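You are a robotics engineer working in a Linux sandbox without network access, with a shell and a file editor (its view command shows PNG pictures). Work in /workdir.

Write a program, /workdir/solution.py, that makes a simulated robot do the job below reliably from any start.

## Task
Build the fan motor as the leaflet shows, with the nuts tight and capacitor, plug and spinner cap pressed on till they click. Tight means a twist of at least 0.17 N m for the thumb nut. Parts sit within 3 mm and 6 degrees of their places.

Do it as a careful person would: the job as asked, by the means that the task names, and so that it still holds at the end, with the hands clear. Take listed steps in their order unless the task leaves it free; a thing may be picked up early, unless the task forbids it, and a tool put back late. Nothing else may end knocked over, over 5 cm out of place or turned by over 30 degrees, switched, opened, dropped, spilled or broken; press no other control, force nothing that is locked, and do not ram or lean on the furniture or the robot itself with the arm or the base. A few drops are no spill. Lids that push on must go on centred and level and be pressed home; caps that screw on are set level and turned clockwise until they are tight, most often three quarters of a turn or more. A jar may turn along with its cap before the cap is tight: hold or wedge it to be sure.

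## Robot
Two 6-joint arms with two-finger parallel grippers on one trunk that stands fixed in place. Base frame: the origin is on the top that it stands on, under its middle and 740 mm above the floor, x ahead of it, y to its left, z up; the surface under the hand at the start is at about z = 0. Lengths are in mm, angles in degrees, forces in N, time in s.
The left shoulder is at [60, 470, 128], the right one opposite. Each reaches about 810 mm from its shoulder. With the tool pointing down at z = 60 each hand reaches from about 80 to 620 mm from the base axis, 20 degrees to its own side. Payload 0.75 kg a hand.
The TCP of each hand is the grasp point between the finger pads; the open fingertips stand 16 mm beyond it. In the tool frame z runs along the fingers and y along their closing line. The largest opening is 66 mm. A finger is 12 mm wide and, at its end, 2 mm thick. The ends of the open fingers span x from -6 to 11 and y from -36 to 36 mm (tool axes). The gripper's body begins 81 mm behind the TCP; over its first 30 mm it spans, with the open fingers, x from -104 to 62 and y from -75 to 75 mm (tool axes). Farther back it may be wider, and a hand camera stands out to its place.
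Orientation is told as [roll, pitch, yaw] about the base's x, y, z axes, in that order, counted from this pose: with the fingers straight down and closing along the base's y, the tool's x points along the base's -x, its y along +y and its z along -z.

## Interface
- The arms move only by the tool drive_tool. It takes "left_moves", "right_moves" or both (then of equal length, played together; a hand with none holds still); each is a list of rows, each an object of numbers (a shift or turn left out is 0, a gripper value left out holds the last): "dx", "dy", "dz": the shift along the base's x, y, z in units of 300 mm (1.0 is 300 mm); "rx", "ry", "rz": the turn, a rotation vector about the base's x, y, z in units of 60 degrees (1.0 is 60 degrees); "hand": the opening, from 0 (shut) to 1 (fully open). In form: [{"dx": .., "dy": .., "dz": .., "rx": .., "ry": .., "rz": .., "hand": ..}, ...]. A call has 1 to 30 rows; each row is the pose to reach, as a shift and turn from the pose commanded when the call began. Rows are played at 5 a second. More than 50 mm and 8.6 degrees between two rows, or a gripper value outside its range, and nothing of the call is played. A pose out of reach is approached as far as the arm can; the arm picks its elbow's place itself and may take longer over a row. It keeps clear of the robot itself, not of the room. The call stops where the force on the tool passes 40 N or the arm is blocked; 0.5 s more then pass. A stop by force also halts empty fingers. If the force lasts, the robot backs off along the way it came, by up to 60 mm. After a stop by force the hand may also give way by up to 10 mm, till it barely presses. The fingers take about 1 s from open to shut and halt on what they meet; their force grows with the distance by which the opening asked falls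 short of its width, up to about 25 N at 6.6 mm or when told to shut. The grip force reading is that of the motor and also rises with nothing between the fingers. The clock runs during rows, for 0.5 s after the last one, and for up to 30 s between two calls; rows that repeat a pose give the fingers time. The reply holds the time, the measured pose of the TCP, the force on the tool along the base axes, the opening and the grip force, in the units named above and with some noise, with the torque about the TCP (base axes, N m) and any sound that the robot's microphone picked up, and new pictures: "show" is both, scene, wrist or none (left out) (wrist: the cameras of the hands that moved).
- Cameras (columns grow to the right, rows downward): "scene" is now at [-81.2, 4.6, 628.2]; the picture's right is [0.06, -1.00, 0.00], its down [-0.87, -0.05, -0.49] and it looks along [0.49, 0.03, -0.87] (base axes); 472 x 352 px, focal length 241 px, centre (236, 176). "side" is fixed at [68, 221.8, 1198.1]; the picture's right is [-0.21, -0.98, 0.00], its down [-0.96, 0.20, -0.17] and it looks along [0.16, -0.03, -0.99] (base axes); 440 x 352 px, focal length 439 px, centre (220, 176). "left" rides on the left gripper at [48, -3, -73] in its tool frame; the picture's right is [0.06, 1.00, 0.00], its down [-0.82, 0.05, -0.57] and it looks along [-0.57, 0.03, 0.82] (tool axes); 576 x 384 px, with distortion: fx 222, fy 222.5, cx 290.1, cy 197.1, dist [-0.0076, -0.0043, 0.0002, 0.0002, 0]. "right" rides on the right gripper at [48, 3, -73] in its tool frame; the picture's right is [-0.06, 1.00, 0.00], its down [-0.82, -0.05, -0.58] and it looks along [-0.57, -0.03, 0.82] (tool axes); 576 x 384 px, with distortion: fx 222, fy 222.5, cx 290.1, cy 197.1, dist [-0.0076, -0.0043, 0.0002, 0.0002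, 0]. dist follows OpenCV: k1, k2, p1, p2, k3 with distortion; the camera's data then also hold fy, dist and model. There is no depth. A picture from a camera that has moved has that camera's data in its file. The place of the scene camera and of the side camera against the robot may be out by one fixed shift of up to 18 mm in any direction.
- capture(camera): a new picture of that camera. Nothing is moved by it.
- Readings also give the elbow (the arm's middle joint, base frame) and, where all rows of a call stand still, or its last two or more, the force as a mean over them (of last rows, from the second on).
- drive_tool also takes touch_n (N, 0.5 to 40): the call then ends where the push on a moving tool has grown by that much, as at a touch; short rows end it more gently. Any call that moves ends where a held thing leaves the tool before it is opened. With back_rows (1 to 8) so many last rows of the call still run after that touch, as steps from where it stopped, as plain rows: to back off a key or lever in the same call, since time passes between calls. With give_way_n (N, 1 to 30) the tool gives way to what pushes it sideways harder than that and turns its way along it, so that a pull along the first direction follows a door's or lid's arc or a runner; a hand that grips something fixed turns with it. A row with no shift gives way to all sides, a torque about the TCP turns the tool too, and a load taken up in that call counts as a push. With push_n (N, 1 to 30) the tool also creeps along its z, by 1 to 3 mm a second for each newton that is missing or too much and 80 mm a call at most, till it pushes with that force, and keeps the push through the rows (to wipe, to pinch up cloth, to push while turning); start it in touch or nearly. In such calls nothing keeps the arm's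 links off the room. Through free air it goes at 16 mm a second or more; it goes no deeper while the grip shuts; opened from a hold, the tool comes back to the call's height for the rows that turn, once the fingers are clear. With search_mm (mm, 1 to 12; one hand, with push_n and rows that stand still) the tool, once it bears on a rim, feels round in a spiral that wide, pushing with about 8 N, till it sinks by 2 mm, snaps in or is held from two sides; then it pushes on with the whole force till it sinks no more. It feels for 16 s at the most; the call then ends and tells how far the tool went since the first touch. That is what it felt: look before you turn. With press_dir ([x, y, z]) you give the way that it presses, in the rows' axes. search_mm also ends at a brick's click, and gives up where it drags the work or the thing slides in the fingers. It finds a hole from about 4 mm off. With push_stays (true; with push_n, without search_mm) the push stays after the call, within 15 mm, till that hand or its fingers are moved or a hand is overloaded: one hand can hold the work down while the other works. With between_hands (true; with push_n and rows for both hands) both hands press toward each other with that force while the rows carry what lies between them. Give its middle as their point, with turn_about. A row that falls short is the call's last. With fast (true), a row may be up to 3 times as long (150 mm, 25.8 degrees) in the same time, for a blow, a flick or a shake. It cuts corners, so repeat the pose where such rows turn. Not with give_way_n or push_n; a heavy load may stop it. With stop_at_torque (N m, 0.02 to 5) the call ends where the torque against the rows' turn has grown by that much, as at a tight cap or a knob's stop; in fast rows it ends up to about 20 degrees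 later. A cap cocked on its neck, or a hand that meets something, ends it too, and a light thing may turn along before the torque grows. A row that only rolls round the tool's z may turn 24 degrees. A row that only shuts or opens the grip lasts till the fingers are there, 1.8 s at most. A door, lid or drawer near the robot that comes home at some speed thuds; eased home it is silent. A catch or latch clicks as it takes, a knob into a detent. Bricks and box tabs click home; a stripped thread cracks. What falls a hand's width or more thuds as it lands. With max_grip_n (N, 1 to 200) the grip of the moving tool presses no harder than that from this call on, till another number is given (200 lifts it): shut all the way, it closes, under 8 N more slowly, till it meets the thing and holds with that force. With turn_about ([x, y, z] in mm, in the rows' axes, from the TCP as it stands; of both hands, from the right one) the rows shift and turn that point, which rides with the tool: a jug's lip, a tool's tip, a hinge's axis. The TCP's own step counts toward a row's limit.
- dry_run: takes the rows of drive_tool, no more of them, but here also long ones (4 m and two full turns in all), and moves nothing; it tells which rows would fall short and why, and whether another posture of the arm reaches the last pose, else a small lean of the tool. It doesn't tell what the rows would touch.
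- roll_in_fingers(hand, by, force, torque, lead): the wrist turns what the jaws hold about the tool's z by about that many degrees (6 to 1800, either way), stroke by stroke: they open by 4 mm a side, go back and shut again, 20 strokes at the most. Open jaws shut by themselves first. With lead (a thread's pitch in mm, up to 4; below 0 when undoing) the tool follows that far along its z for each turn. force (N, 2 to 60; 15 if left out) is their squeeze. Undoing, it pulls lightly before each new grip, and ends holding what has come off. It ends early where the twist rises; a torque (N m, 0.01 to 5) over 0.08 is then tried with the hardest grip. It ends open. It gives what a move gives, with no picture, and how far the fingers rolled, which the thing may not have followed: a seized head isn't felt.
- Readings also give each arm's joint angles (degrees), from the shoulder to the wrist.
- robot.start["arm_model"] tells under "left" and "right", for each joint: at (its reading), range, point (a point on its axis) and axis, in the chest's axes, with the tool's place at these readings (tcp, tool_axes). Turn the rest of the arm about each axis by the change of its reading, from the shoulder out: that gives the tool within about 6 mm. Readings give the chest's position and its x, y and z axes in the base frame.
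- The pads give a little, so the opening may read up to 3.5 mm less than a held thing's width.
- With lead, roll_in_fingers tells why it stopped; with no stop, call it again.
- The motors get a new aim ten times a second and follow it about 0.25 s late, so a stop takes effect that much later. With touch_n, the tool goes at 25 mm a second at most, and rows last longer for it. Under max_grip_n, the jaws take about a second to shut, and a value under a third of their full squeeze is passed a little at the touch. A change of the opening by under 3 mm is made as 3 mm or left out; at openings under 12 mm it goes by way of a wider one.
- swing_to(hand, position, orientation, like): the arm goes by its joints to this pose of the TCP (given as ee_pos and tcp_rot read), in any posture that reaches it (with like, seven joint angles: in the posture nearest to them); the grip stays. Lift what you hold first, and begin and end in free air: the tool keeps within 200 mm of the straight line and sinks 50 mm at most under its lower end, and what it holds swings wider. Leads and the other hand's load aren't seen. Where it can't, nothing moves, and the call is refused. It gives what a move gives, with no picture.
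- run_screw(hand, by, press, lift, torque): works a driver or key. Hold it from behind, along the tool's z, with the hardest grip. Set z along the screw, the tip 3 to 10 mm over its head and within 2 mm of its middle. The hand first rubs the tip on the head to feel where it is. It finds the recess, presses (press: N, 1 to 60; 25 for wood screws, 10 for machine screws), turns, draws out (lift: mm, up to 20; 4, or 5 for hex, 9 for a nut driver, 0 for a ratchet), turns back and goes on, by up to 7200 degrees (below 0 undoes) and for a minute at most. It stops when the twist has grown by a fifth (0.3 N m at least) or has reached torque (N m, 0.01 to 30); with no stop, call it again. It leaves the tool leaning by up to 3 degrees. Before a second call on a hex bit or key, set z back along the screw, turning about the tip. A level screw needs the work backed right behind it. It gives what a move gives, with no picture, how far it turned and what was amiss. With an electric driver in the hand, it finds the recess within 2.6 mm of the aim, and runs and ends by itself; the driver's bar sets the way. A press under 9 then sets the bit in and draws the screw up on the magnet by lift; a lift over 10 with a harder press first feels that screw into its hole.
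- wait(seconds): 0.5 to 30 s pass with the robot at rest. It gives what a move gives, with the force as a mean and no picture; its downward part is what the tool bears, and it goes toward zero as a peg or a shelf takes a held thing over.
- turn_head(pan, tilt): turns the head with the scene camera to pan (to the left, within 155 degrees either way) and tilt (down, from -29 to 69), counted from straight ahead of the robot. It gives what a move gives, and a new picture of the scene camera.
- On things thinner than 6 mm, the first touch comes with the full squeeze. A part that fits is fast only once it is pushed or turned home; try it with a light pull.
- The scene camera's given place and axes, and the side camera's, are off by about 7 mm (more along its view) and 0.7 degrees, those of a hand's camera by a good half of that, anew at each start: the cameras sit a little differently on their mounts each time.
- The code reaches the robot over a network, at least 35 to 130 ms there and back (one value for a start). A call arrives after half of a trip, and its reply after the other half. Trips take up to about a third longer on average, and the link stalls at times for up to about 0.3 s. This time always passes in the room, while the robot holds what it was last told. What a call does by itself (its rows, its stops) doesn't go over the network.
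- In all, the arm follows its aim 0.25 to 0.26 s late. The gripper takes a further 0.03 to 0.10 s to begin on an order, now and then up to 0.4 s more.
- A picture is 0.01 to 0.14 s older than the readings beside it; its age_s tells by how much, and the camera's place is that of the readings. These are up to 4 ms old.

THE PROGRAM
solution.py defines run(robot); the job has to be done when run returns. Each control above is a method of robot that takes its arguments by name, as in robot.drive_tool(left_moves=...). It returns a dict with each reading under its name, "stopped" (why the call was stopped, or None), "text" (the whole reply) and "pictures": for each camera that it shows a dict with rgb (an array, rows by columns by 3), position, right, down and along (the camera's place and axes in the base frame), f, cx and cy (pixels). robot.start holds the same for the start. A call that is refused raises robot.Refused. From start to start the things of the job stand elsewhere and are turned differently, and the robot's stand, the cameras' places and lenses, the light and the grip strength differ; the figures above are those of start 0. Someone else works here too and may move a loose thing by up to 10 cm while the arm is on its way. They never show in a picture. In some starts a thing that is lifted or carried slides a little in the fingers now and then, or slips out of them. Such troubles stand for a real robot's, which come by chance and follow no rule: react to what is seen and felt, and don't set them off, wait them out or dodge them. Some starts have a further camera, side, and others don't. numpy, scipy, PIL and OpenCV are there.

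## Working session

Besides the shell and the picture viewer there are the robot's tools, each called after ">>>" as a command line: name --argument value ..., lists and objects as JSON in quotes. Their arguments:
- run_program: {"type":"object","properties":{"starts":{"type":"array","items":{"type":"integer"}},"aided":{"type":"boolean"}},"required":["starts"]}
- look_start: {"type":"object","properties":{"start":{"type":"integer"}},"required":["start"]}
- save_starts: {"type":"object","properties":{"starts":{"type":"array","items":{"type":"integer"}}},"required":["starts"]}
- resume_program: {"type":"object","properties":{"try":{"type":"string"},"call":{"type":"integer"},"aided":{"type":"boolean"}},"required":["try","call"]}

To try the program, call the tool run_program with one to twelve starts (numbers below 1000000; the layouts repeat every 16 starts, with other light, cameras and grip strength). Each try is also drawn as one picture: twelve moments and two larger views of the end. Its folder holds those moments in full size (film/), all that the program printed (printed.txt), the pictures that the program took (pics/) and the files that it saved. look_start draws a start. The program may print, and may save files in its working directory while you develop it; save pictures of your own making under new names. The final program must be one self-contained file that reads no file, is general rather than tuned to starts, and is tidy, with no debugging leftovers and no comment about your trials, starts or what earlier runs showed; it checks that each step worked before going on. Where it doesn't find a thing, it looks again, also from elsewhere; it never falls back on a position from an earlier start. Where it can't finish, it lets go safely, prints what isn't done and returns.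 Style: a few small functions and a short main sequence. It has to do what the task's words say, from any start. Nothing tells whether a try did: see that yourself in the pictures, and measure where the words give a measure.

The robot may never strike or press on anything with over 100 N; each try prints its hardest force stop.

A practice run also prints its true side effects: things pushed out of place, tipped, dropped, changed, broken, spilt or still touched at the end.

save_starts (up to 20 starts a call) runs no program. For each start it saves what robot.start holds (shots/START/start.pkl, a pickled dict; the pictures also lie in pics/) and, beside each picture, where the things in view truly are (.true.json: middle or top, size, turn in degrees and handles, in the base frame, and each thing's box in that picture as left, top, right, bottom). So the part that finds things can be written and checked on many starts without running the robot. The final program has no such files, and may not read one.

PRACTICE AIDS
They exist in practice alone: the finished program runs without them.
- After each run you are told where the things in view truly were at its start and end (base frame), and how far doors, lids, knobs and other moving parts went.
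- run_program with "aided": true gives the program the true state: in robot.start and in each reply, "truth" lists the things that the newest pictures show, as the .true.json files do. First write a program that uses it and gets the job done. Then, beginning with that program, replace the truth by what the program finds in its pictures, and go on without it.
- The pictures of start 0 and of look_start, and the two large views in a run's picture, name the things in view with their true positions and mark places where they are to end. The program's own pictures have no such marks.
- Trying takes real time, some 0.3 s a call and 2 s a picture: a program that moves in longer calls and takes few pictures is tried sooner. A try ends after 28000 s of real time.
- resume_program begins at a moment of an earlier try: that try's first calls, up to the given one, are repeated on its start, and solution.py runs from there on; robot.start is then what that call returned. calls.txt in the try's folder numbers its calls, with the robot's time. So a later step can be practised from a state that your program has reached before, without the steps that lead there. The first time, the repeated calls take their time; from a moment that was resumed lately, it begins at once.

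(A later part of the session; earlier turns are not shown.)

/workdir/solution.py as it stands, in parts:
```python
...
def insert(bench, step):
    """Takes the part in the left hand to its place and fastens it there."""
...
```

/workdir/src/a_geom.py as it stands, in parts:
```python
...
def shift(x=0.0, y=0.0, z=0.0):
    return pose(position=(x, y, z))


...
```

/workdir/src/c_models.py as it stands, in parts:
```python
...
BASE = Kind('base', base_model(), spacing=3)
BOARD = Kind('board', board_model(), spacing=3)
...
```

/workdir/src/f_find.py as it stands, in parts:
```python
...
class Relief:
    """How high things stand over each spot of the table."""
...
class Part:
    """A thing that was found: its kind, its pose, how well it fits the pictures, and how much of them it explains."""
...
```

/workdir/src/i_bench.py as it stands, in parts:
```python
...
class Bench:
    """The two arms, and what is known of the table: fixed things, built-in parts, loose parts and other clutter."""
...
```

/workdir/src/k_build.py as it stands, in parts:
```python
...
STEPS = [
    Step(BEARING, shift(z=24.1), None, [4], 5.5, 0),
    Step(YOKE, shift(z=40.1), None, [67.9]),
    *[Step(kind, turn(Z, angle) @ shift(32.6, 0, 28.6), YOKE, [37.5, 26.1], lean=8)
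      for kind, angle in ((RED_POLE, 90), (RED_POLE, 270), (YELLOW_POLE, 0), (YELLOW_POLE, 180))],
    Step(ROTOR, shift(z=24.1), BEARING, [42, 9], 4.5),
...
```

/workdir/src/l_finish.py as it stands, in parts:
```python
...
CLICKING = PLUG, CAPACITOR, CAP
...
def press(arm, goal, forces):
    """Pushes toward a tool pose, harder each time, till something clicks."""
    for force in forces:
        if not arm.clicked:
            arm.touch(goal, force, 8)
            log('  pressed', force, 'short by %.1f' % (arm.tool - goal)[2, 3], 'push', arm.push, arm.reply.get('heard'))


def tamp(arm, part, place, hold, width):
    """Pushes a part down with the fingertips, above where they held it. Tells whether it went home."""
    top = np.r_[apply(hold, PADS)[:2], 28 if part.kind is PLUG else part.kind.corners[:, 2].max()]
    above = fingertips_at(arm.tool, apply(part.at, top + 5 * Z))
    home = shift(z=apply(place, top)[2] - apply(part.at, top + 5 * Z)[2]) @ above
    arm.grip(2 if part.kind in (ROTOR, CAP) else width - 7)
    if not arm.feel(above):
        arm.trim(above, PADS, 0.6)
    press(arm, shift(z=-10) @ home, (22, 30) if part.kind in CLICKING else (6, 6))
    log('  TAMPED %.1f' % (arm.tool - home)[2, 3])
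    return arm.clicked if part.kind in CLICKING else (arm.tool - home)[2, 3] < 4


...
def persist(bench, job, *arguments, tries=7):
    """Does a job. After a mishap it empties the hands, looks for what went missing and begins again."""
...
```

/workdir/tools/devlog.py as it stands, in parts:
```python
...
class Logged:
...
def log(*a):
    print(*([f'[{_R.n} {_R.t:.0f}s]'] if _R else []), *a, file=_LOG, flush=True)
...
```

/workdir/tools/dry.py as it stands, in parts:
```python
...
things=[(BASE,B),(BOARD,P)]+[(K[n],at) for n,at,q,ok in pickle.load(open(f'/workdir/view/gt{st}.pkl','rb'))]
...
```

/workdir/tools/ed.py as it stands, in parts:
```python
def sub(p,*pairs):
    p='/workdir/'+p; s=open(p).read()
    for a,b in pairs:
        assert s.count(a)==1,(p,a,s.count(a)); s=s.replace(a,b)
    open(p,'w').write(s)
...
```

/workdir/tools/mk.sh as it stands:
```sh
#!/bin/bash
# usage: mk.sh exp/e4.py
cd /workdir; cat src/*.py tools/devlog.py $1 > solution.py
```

```bash
cd /workdir; cat src/i_bench.py; cat tools/devlog.py
```

```text
# ---------------------------------------------------------------- the bench and what lies on it

def hand_pose(x, y, z, yaw=0, tilt=0):
    return shift(x, y, z) @ turn(Z, yaw) @ turn(Y, -tilt) @ FINGERS_DOWN


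PARKED = {'left': hand_pose(250, 420, 260, -20), 'right': hand_pose(250, -400, 260, 20)}
OVERVIEW = {
    'left': ((310, 170, 220, 0, 5), (310, 30, 210, 0, 10), (160, 20, 210, 0, 0), (240, 90, 210, -90, 10),
             (290, 230, 210, -90, 20), (330, 190, 210, -180, 0), (280, 90, 210, 80, 0), (150, 170, 220, 0, -10),
             (260, 340, 220, 0, -5), (330, 500, 220, 0, 0)),
    'right': ((320, -260, 220, 0, 5), (150, -220, 220, 0, -10), (300, -200, 210, -80, 0), (300, -60, 210, 0, 10),
              (230, 20, 210, 45, 25), (270, 30, 210, 85, 25), (320, -50, 210, 130, 15)),
}
SURE, LIKELY = 0.6, 0.48
TABLE = (30, -480), (640, 720)
LOOKS = np.array([turn(Y, tilt) @ FINGERS_DOWN @ shift(-8, 0, -away) for away in (85, 130, 190) for tilt in (0, 20, -20)])

# The paints that give some kinds away, and the inner and outer radius of the ring that these paints fill.
LARGE_KINDS = (((IMPELLER,), ('blue',), 0, 84), ((YOKE,), ('iron', 'black', 'grey'), 39, 54),
               ((SHIELD,), ('grey', 'steel', 'white'), 45, 54), ((ROTOR,), ('steel', 'grey', 'iron'), 0, 21))
SMALL_KINDS = (((RED_POLE, YELLOW_POLE), ('red', 'copper'), 0, 12), ((YELLOW_POLE, NUT, SPACER), ('brass', 'yellow'), 0, 9),
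               ((BEARING, PLUG, CAP, CAPACITOR, COLLAR), ('white', 'grey', 'steel', 'black', 'iron'), 0, 15))


class Bench:
    """The two arms, and what is known of the table: fixed things, built-in parts, loose parts and other clutter."""

    def __init__(self, robot, needed):
        self.left, self.right = self.arms = Arm(robot, 'left'), Arm(robot, 'right')
        self.needed, self.working = collections.Counter(needed), self.left
        self.fixed, self.leaflets, self.built, self.loose, self.clutter, self.bumps = {}, [], [], [], 160, 0

    def things(self, but=None):
        return [*self.fixed.items(), *[(part.kind, part.at) for part in self.leaflets + self.built + self.loose if part is not but]]

    def near(self, spot, but=None):
        """The known things close enough to a spot to hide it or show behind it."""
        return [(kind, at) for kind, at in self.things(but) if np.linalg.norm((at[:3, 3] - spot)[:2]) < kind.radius + 70]

    def relief(self, but=None):
        return Relief([MAST] + self.things(but), self.clutter)

    def ground(self):
        return Relief([*self.fixed.items(), *[(part.kind, part.at) for part in self.built]])

    def missing(self):
        return self.needed - collections.Counter(part.kind for part in self.loose + self.built + [arm.load for arm in self.arms] if part)

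    def go(self, arm, goal, **options):
        """Takes a hand to a pose over whatever is in the way, or may have been put there; the other hand makes room."""
        if arm is not self.working:
            self.go(self.working, PARKED[self.working.side])
            self.working = arm
        tallest = max(kind.corners[:, 2].max() for kind in [RED_POLE, *self.missing(), *[part.kind for part in self.loose]])
        if arm.drive(route(arm, goal, self.relief(), tallest + 25 + 50 * self.bumps), **options):
            self.bumps += 1
            arm.move(shift(z=30) @ arm.tool)
            raise Mishap('the hand met something on its way')

    def look(self, arm, goal, **options):
        self.go(arm, goal, show='wrist', **options)
        return seen_by(arm)

    def look_at(self, spot, views):
        """A close view of a spot, from another side than the views that there are."""
        relief, choices = self.relief(), []
        tools = shift(*spot[:2], 12) @ YAWS[:, None] @ LOOKS
        rays = apply(tools.reshape(-1, 4, 4), self.left.mount[:3, 3]) - (spot + 12 * Z)
        sight = spot + 12 * Z + rays[:, None] * np.linspace(0.15, 0.8, 14)[:, None]
        cost = np.linalg.norm(rays, axis=1) / 60 + 2 * np.any(relief.under(sight) > sight[..., 2].clip(70), axis=1)
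        cost += 3 * (relief.under(tools[..., :3, 3], 75) > tools[..., 2, 3] - 2 * TIP).ravel()
        for view in close_views(views, spot):
            cost += 3 * (1 - np.linalg.norm(unit(rays) - unit(view.at[:3, 3] - spot), axis=1) / 0.45).clip(0)
        for arm in self.arms:
            total = cost + costs(arm, tools @ shift(z=10), 66, relief).ravel() + 1.5 * (arm is not self.working)
            choices.append((total.min(), arm, tools.reshape(-1, 4, 4)[total.argmin()]))
        total, arm, tool = min(choices, key=lambda choice: choice[0])
        return [self.look(arm, tool, opening=66)] if np.isfinite(total) else []

    def look_closer(self, spots, views):
        """More views, till each spot shows in two close ones."""
        views, waiting = list(views), [spot for spot in spots for _ in range(2)]
        while waiting:
            arm = self.working
            spot = waiting.pop(np.argmin([np.linalg.norm(spot - arm.tool[:3, 3]) + 900 * (arm.sign * spot[1] < -40) for spot in waiting]))
            if len(close_views(views, spot)) < 2:
                views += self.look_at(spot, views)
        return views

    def overview(self):
        """Views of the whole table, from a little elsewhere each time."""
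        views, aside = [], shift(*RANDOM.uniform(-20, 20, 2) * bool(self.fixed), 30 * bool(self.built))
        for arm in sorted(self.arms, key=lambda arm: arm.sign):
            views += [self.look(arm, aside @ hand_pose(*place), opening=66) for place in OVERVIEW[arm.side]]
            arm.white = np.median([view.table for view in views if view.arm is arm], axis=0)
        for view in views:
            view.table = view.table_colour(view.arm.white)
        return views

    def survey(self):
        """Looks the whole table over for the parts that are missing or in doubt."""
        views = self.overview()
        if not self.fixed:
            self.fixed = Calibration(self.arms, views).places
            self.leaflets = [Part(LEAFLET, at) for at in Hints(views, self.things(), (340, -800), TABLE[1], 4).leaflets()]
        self.loose = [part for part in self.loose if part.quality > SURE]
        hints = Hints(views, self.things(), *TABLE)
        self.take_stock(hints, views, LARGE_KINDS)
        self.clutter = hints.heights()
        spots = itertools.islice(hints.spots(self.missing_paints(), 0, 12), self.missing().total() + 6)
        views = self.look_closer(spots, views)
        hints = Hints(views, self.things(), *TABLE)
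        self.take_stock(hints, views, LARGE_KINDS + SMALL_KINDS)
        self.clutter = hints.heights()

    def take_inventory(self):
        """Surveys the table till all parts are known, as one may be moved meanwhile; doubtful ones get another look."""
        for _ in range(3):
            self.survey()
            for part in [part for part in self.loose if part.quality < SURE]:
                self.loose.remove(part)
                self.search(part.middle * [1, 1, 0])
            log('INVENTORY', len(self.loose), 'missing', [kind.name for kind in self.missing()])
            if not self.missing():
                return

    def search(self, spot):
        """Looks around a spot for the parts that have gone missing."""
        views = self.look_at(spot, [])
        low, high = np.maximum(spot[:2] - 150, TABLE[0]), np.minimum(spot[:2] + 150, TABLE[1])
        for around in ([], [spot + 85 * quarter[:3, 0] for quarter in QUARTERS]):
            for place in around:
                views += self.look_at(place, views)
            hints = Hints(views, self.things(), low, high)
            views = self.look_closer(itertools.islice(hints.spots(self.missing_paints(), 0, 12), 2), views)
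            self.take_stock(Hints(views, self.things(), low, high), views, LARGE_KINDS + SMALL_KINDS)
            if not self.missing():
                return

    def missing_paints(self):
        return {paint for kinds, paints, _, _ in LARGE_KINDS + SMALL_KINDS if set(kinds) & set(self.missing()) for paint in paints}

    def take_stock(self, hints, views, groups):
        """Adds the missing parts of these groups that the views show."""
        ground = self.ground()
        for part in self.loose:
            hints.forget(part.kind, part.at)
        found = []
        for kinds, *marks in groups:
            wanted = collections.Counter({kind: self.missing()[kind] for kind in kinds})
            for spot in itertools.islice(hints.spots(*marks), wanted.total() + 6):
                if not +wanted:
                    break
                parts = [part for part in recognise(kinds, views, spot, ground, self.near(spot)) if part.quality > LIKELY]
                log('  spot', spot[:2], *[f'{p.kind.name} q {p.quality:.2f} ev {p.evidence:.0f} {p.middle.round()} t{angle_between(p.at[:3, 2], Z):.0f};' for p in parts[:2]])
                if parts and (parts[0].quality > SURE + 0.05 or any(map(parts[0].overlaps, found))):
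                    hints.forget(parts[0].kind, parts[0].at)
                    wanted[parts[0].kind] -= parts[0].quality > SURE
                found += parts
        found = [part for part in found if all(part.evidence > 0.75 * other.evidence for other in found if part.overlaps(other))]
        for part in sorted(found, key=lambda part: -part.quality - np.log(abs(part.evidence))):
            if self.missing()[part.kind] and not any(map(part.overlaps, self.loose)):
                self.loose.append(part)
                hints.forget(part.kind, part.at)


def seen_by(arm):
    pictures = arm.reply['pictures'] or arm.robot.capture(camera=arm.side)['pictures']
    return View(arm, pictures[arm.side])


def close_views(views, spot):
    near = [view for view in views if np.linalg.norm(view.at[:3, 3] - spot) < 235 and view.shows(spot + 15 * DIRECTIONS[70::5]).all()]
    return best_views(near, spot, 15, 2) if near else []


# ---- dev only
import pickle as _pickle, time as _time, traceback as _tb, glob as _glob, os as _os
cv2.setNumThreads(1)
class Logged:
    def __init__(s, robot):
        global _R
        _R = s; s.r = robot; s.start = robot.start; s.Refused = robot.Refused; s.f = open('log.pkl', 'wb'); s.n = 0; s.t = robot.start.get('time_s', 0); s.dump('start', {}, robot.start)
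    def dump(s, name, kw, o):
        o = dict(o); o['pictures'] = {k: {a: b for a, b in v.items() if a != 'rgb'} for k, v in o.get('pictures', {}).items()}
        _pickle.dump((name, kw, o), s.f); s.f.flush()
    def __getattr__(s, name):
        def call(**kw):
            o = getattr(s.r, name)(**kw); s.n += 1; s.dump(name, kw, o); s.t = o.get('time_s', s.t); s.last = o
            if o.get('stopped') and 'as much as was asked' not in o['stopped']: log('   STOP', o['stopped'][:170])
            return o
        return call
_LOG = open('dev.txt', 'w') if not globals().get('OFFLINE') else None
_R = None
def log(*a):
    print(*([f'[{_R.n} {_R.t:.0f}s]'] if _R else []), *a, file=_LOG, flush=True)
np.set_printoptions(precision=2, suppress=True, linewidth=220)
DEG = np.array([1, 1, 1, 57.2958, 57.2958, 57.2958])
def _kinds(): return {k.name: k for k in globals().values() if isinstance(k, Kind)}
def state_of(bench):
    parts = lambda L: [(p.kind.name, p.at, p.quality, p.evidence) for p in L]
    return dict(arms=[{k: v for k, v in vars(a).items() if k not in ('robot', 'reply')} for a in bench.arms], working=bench.working.side,
                fixed={k.name: v for k, v in bench.fixed.items()}, leaflets=parts(bench.leaflets), built=parts(bench.built), loose=parts(bench.loose), clutter=np.uint16(bench.clutter))
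def checkpoint(bench, tag, **more):
    import zlib
    open(f'cp_{_R.n}_{tag}.z', 'wb').write(zlib.compress(_pickle.dumps(dict(state_of(bench), t=_R.t, **more))))
def restored(robot, needed, path):
    import zlib
    d = _pickle.loads(zlib.decompress(open(path, 'rb').read())); K = _kinds(); b = Bench.__new__(Bench); b.needed = collections.Counter(needed); b.arms = []
    for v in d['arms']:
        a = Arm.__new__(Arm); vars(a).update(v); a.robot = robot; a.reply = dict(robot.start, pictures={}); b.arms.append(a)
    b.arms = tuple(b.arms); b.left, b.right = b.arms; b.working = b.left if d['working'] == 'left' else b.right
    b.bumps = 0; b.fixed = {K[k]: v for k, v in d['fixed'].items() if k in K}; b.leaflets, b.built, b.loose = ([Part(K[p[0]], *p[1:]) for p in d.get(k, [])] for k in ('leaflets', 'built', 'loose')); b.clutter = np.float32(d['clutter'])
    return b, d
_ND = [0]
def dump(view, items, tag, others=None):
    if _R is None: return
    _ND[0] += 1; s, a = items[0]; sc = 3 if s.radius < 40 else 2 if s.radius < 80 else 1.25
    im = cv2.resize(cv2.convertScaleAbs(view.image[..., ::-1], alpha=1.25), None, fx=sc, fy=sc, interpolation=cv2.INTER_CUBIC)
    idx = view.outline(s, a, view.hand[:2] if others is None else others, False)[0]; uv = (view.project(apply(a, s.points[idx])) + 0.5) * sc - 0.5
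    for u, v in uv.clip(-99, 9999): cv2.circle(im, (int(u * 16), int(v * 16)), 7, (0, 255, 0), -1, cv2.LINE_AA, 4)
    c = np.median(uv, axis=0) if len(uv) else np.array([288, 192]) * sc
    im = np.ascontiguousarray(cv2.getRectSubPix(im, (400, 400), tuple(np.float64(c.round().clip(0, 2000) + .5)))[::-1, ::-1])
    cv2.putText(im, f'{_R.n} {tag} {s.name}', (4, 16), 0, .55, (255, 255, 255), 2); cv2.imwrite(f'd_{_ND[0]:03d}_{tag}.jpg', im)
_FP = {0: [340.1, 102.3], 1: [340.1, 100.8], 2: [342.8, 91.7], 4: [330.0, 128.9], 5: [353.8, 350.1], 6: [337.8, 108.3], 7: [308.3, 173.9], 8: [312.6, 167.1], 9: [311.7, 168.6], 10: [344.0, 86.4], 11: [345.8, 78.7], 12: [345.6, 235.8], 13: [342.3, 94.2], 14: [396.1, 470.5], 15: [339.5, 245.5], 16: [342.1, 94.5], 17: [270.8, 104.9], 20: [322.2, 147.7], 21: [300.5, 291.8], 22: [329.9, 129.5], 24: [302.6, 183.9], 25: [306.1, 178.6], 26: [327.2, 137.7], 29: [340.7, 99.3], 30: [289.6, 22.1]}
def which(robot): return min(_FP, key=lambda s: np.linalg.norm(np.subtract(_FP[s], robot.start["left_ee_pos"][:2]))) % 16
def off_place(arm, place): return f"{difference(inverse(place) @ arm.tool @ arm.load.at, np.eye(4)) * DEG} push {arm.push}"
def off_truth(point):
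    T = (getattr(_R, 'last', None) or {}).get('truth') or []
    T = T.get('things', []) if isinstance(T, dict) else T
    if not T: return ''
    t = min(T, key=lambda t: np.linalg.norm(np.subtract(t.get('centre', t.get('top')), point)))
    return f"TRUE {np.subtract(t.get('centre', t.get('top')), point).round(1)} tilt {t.get('tilt')}"
SPOIL = [0]
def spoil(step):
    a = RANDOM.uniform(0, 6.28); log('   spoiled by', SPOIL[0] * np.array([np.cos(a), np.sin(a)])) if SPOIL[0] else None
    return shift(SPOIL[0] * np.cos(a), SPOIL[0] * np.sin(a))
```

```bash
cd /workdir; cat tools/dry.py; cat tools/fake.py; cat tools/ed.py; python3 -m pyflakes --version
```

```text
from fake import *
import dev
st=int(sys.argv[2]) if len(sys.argv)>2 else 0
K=dev._kinds(); B,P=pickle.load(open('/workdir/view/cal1.pkl','rb'))[st][1]
things=[(BASE,B),(BOARD,P)]+[(K[n],at) for n,at,q,ok in pickle.load(open(f'/workdir/view/gt{st}.pkl','rb'))]
things.append((Solid(box(0,4,-210,210,0,300,'white'),50),B@shift(175)@turn(Y,15)))
os.makedirs(f'/tmp/dry{st}',exist_ok=True); src=open(sys.argv[1]).read(); os.chdir(f'/tmp/dry{st}'); dev._LOG=open('dev.txt','w'); exec(compile(src,sys.argv[1],'exec'),vars(dev)); r=Fake(st,things)
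if os.environ.get('PROF'):
    import cProfile,pstats; pr=cProfile.Profile(); pr.runcall(dev.run,r); pstats.Stats(pr).sort_stats('cumtime').print_stats(40)
else: dev.run(r)
print('calls',r.n,'pics',r.pics,'t',r.t)
# kinematic stand-in with a crude renderer, for catching programming errors
from dev import *
class Refused(Exception): pass
TO_RGB=np.linalg.inv(TO_COLOUR); WOOD=np.log(np.array([140,112,80.])+10)@TO_COLOUR
def render(cam,things,tool,gap):
    K=lens(444,580.7,394.7); im=np.zeros((768,1152,3),np.uint8); im[:]=[140,112,80]
    yy,xx=np.mgrid[0:768,0:1152].astype(np.float32); zb=np.zeros((768,1152),np.float32)
    fingers=[(Solid(loft(c.reshape(-1,4,3)[::s],'black'),100),tool) for c in finger_corners(gap) for s in (1,-1)]
    for s,at in things+fingers:
        f=s.front(at,cam[:3,3]); T=apply(inverse(cam)@at,s.triangles[f]); n=unit(s.areas[f]@at[:3,:3].T)
        col=(np.exp((WOOD+PAINT_MEANS[s.paints[f]]+np.outer(n@[-.25,.15,.45]-.3,[1,0,0]))@TO_RGB)-10).clip(0,255)
        for t,c in zip(T,col):
            if t[:,2].min()<3: continue
            p=t@K.T; p=p[:,:2]/p[:,2:]; x0,y0=np.floor(p.min(0)).clip(0,2000).astype(int); x1,y1=np.ceil(p.max(0)).clip(0,2000).astype(int)+1
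            if x0>=1152 or y0>=768: continue
            try: W=np.linalg.inv(np.c_[p,np.ones(3)].T).astype(np.float32)
            except np.linalg.LinAlgError: continue
            X_,Y_=xx[y0:y1,x0:x1],yy[y0:y1,x0:x1]; w=[a*X_+b*Y_+c_ for a,b,c_ in W]; d=sum(wi/z for wi,z in zip(w,t[:,2])); m=(w[0]>=0)&(w[1]>=0)&(w[2]>=0)&(d>zb[y0:y1,x0:x1])
            zb[y0:y1,x0:x1][m]=d[m]; im[y0:y1,x0:x1][m]=c
    return cv2.resize(im,(576,384),interpolation=cv2.INTER_AREA)
class Fake:
    Refused=Refused
    def __init__(s,start=0,things=(),G=None):
        s.start=pickle.load(open(f'/workdir/shots/{start}/start.pkl','rb')); s.o=dict(s.start); s.t=0; s.n=0; s.pics=0; s.things=[list(t) for t in things]; s.held={}
        s.c={h:read_pose(s.start,h) for h in ('left','right')}; s.arms={h:Arm(s,h) for h in s.c}; s.q={h:a.joints.copy() for h,a in s.arms.items()}; s.cmd={h:a.chain(a.joints+a.lead)[0] for h,a in s.arms.items()}
    def picture(s,h):
        cam=s.c[h]@s.arms[h].mount; s.pics+=1
        return {h:dict(rgb=render(cam,[tuple(t) for t in s.things],s.c[h],s.o[h+'_finger_gap']),position=cam[:3,3],right=cam[:3,0],down=cam[:3,1],along=cam[:3,2],f=222,cx=290.1,cy=197.1)}
    def out(s,show=None):
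        s.n+=1
        for h,c in s.c.items():
            s.o[h+'_ee_pos']=c[:3,3].tolist(); s.o[h+'_tcp_rot']=Rotation.from_matrix((c@FINGERS_DOWN)[:3,:3]).as_euler('xyz',degrees=True).tolist()
        s.o['time_s']=s.t; s.o['stopped']=None; s.o['heard']='snap' if s.n%7==0 else ''; s.o['pictures']=s.picture(show) if show else {}; return dict(s.o)
    def grip(s,h,gap):
        if gap<1 and h not in s.held:
            tip=apply(s.c[h],[3,0,13]); t=min(s.things[2:],key=lambda t:np.linalg.norm(apply(t[1],t[0].points)-tip,axis=1).min())
            q=apply(inverse(s.c[h])@t[1],t[0].points); q=q[(abs(q[:,0]-3)<15)&(abs(q[:,2]-8)<14)&(abs(q[:,1])<25)]
            if len(q): s.held[h]=(t,inverse(s.c[h])@t[1],np.ptp(q[:,1]))
        elif gap>=1 and h in s.held:
            t=s.held.pop(h)[0]; low=apply(t[1],t[0].hull)[:,2].min()
            if low<8: t[1]=shift(z=-low)@t[1]
            for st in STEPS:
                p=s.things[0][1]@st.place; a=(p@t[0].alike); a=a[np.argmin(np.linalg.norm((a-t[1])[:,:3]*[30,30,30,1],axis=(1,2)))]
                if st.kind is t[0] and np.linalg.norm((a-t[1])[:3,3])<13: t[1]=shift(z=5.5*(st.kind is NUT))@a
        s.o[h+'_finger_gap']=s.held[h][2]-1 if h in s.held else gap
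    def drive_tool(s,show=None,**kw):
        for h in s.c:
            rows=kw.get(h+'_moves')
            if rows is None: continue
            assert 1<=len(rows)<=30; last=c0=s.cmd[h]; moved=h
            for r in rows:
                p=nudged(c0,np.array([r.get(k,0) for k in ('dx','dy','dz','rx','ry','rz')])*np.repeat([300,np.pi/3],3)); d=difference(p,last); last=s.cmd[h]=p
                assert np.linalg.norm(d[:3])<=50 and np.degrees(np.linalg.norm(d[3:]))<=8.6,d
                q,ok=s.arms[h].solve(p)
                if ok<-3: print('call',s.n,h,'out of reach',p[:3,3],q)
                A=s.arms[h]; A.load=Part(s.held[h][0][0],s.held[h][1]) if h in s.held else None; s.q[h]=s.q[h].clip(q-A.lead_for(q,1),q-A.lead_for(q,-1)); p=s.c[h]=A.chain(s.q[h])[0]
                if h in s.held: s.held[h][0][1]=p@s.held[h][1]
                if 'hand' in r: s.grip(h,66*r['hand'])
            s.t+=len(rows)*.2+.5
        return s.out(moved if show=='wrist' else None)
    def capture(s,camera): return dict(pictures=s.picture(camera))
    def roll_in_fingers(s,**k):
        t=min(s.things[2:],key=lambda t:np.linalg.norm(t[1][:3,3]-apply(s.c['left'],[3,0,16]))); t[1]=shift(z=97.2-t[1][2,3])@t[1]
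        return dict(s.out(),stopped='the torque')
    def __getattr__(s,name): return lambda **k:s.out()
def sub(p,*pairs):
    p='/workdir/'+p; s=open(p).read()
    for a,b in pairs:
        assert s.count(a)==1,(p,a,s.count(a)); s=s.replace(a,b)
    open(p,'w').write(s)
def cut(p,a,b,new):
    p='/workdir/'+p; s=open(p).read(); assert s.count(a)==1,(p,a,s.count(a)); i=s.index(a); j=s.index(b,i+1) if b else len(s)
    open(p,'w').write(s[:i]+new+s[j:])
python3.13: No module named pyflakes
```

```bash
cd /workdir; cat > /tmp/e.py <<'EOF'
import sys; sys.path.insert(0,'tools')
from ed import *
sub('src/l_finish.py',
("""    press(arm, shift(z=-10) @ home, (22, 30) if part.kind in CLICKING else (6, 6))
""","""    arm.clicked = False
    press(arm, shift(z=-10) @ home, (22, 30) if part.kind in CLICKING else (6, 6))
"""))
EOF
python3 /tmp/e.py
cat > exp/dry7.py <<'EOF'
def run(robot):
    r = Logged(robot); bench = Bench(r, [s.kind for s in STEPS]); t = _time.process_time(); bad = []
    B = robot.things[0][1]; bench.fixed = {BASE: B, BOARD: robot.things[1][1]}; bench.clutter = np.zeros_like(Relief([]).heights)
    for arm in bench.arms: arm.white = None
    rest = robot.things[2:-1]; first = int(_os.environ.get('FIRST', 7))
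    for step in STEPS[:first]:
        th = next(x for x in rest if x[0] is step.kind); rest = [x for x in rest if x is not th]; th[1] = B @ step.place; bench.built.append(Part(step.kind, th[1]))
    bench.loose = [Part(k, at, 0.8, 100) for k, at in rest]
    for n, step in list(enumerate(STEPS))[first:int(_os.environ.get('LAST', 19))]:
        log('STEP', n, step.kind.name, 'cpu %.0f' % (_time.process_time() - t))
        try:
            if n in (0, 17): persist(bench, prepare, n, tries=3)
            persist(bench, build, step, tries=2)
        except Unfinished as e:
            log('UNFINISHED', e); bad.append(n)
        except Exception:
            log('CRASH', _tb.format_exc()); bad.append(-n)
    persist(bench, clear_away)
    log('END', bad); print('step', n, 'bad', bad, 'cpu %.0f' % (_time.process_time() - t))
EOF
(FIRST=6 LAST=12 timeout 550 python3 tools/dry.py exp/dry7.py 0 > /tmp/d0.txt 2>&1 &) ; FIRST=14 timeout 550 python3 tools/dry.py exp/dry7.py 6 > /tmp/d6.txt 2>&1; sleep 20; tail -5 /tmp/d0.txt /tmp/d6.txt; grep -hE -A8 "CRASH" /tmp/dry0/dev.txt /tmp/dry6/dev.txt | head -60;  grep -hE "STEP|SEEN|TAMPED|ROLLED|MISHAP|UNFIN|END" /tmp/dry0/dev.txt /tmp/dry6/dev.txt | cut -c1-170
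```

```text
[0 0s] STEP 6 rotor cpu 0
[32 71s]  SEEN rotor released at 2.1 [0.96] [ 0.04 -0.04 -0.18 -0.1  -0.1   0.04] sits 
[39 79s]   TAMPED -10.1
[41 81s]  SEEN rotor released at 0.0 [0.95] [ 0.09 -0.01 -0.15 -0.11 -0.15 -0.39] sits 
[41 81s] STEP 7 spacer cpu 16
[59 117s]  SEEN spacer released at -6.1 [1.29] [ 0.03 -0.13  0.02  0.17 -0.02  0.35] sits 
[59 117s] STEP 8 bearing cpu 22
[77 150s]  SEEN bearing released at -5.9 [1.13] [-0.02 -0.09 -0.   -0.23  0.84  1.26] sits 
[77 150s] STEP 9 end shield cpu 28
[93 182s]  SEEN end shield released at -6.1 [1.01] [ 0.01 -0.05  0.07 -0.06 -0.03 -0.01] sits 
[93 182s] STEP 10 thumb nut cpu 34
[106 207s]  SEEN thumb nut released at 3.9 [1.09 1.29 1.27] [ 0.14 -0.13  5.24 -0.25 -0.61  0.47] OFF 
[110 211s]   ROLLED [-0.16 -0.26 13.11] roll -75 gap 33.0 the torque  None 
[112 214s]  SEEN thumb nut released at 0.0 [1.31] [ 0.2   0.08 -0.03 -0.02 -0.88  0.96] sits 
[112 214s] STEP 11 thumb nut cpu 41
[125 238s]  SEEN thumb nut released at 4.1 [1.08 1.23 1.21] [-0.11 -0.    5.09  0.1   0.25 -0.84] OFF 
[129 242s]   ROLLED [-0.16  0.11 12.99] roll -21 gap 33.0 the torque  None 
[131 244s]  SEEN thumb nut released at 0.0 [1.26] [ 0.05  0.02 -0.05 -0.19  0.17  0.75] sits 
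[133 250s] END []
[0 0s] STEP 14 plug cpu 0
[45 99s]  SEEN plug released at -12.0 [0.93] [ 0.   -0.2   0.04 -0.34 -0.16 -0.13] sits 
[45 99s] STEP 15 capacitor cpu 26
[76 172s]  SEEN capacitor released at 1.5 [1.01] [ 0.18 -0.32  0.03 -0.88 -0.31  0.18] sits 
[76 172s] STEP 16 drive collar cpu 39
[91 203s]  SEEN drive collar released at -6.2 [0.94] [-0.02  0.2   0.03  0.35  0.07  0.35] sits 
[91 203s] STEP 17 impeller cpu 43
[98 217s] MISHAP the fingers missed the impeller [339.54 564.92  17.8 ]
[116 254s]  SEEN impeller released at -6.3 [1.13] [ 1.86  0.48 -0.04 -0.08  1.   -0.02] sits 
[116 254s] STEP 18 spinner cap cpu 56
[129 278s]  SEEN spinner cap released at 5.1 [1.29 1.21 0.98] [ 1.63  0.35 -0.08 -0.13  0.73  0.38] sits 
[131 284s] END []tail: option used in invalid context -- 5
```

```bash
cd /workdir; bash tools/mk.sh exp/e11.py; python3 -c "import ast;ast.parse(open('solution.py').read())"; free -m
```

```text
               total        used        free      shared  buff/cache   available
Mem:            3984         369        3540          13         307        3615
Swap:              0           0           0
```

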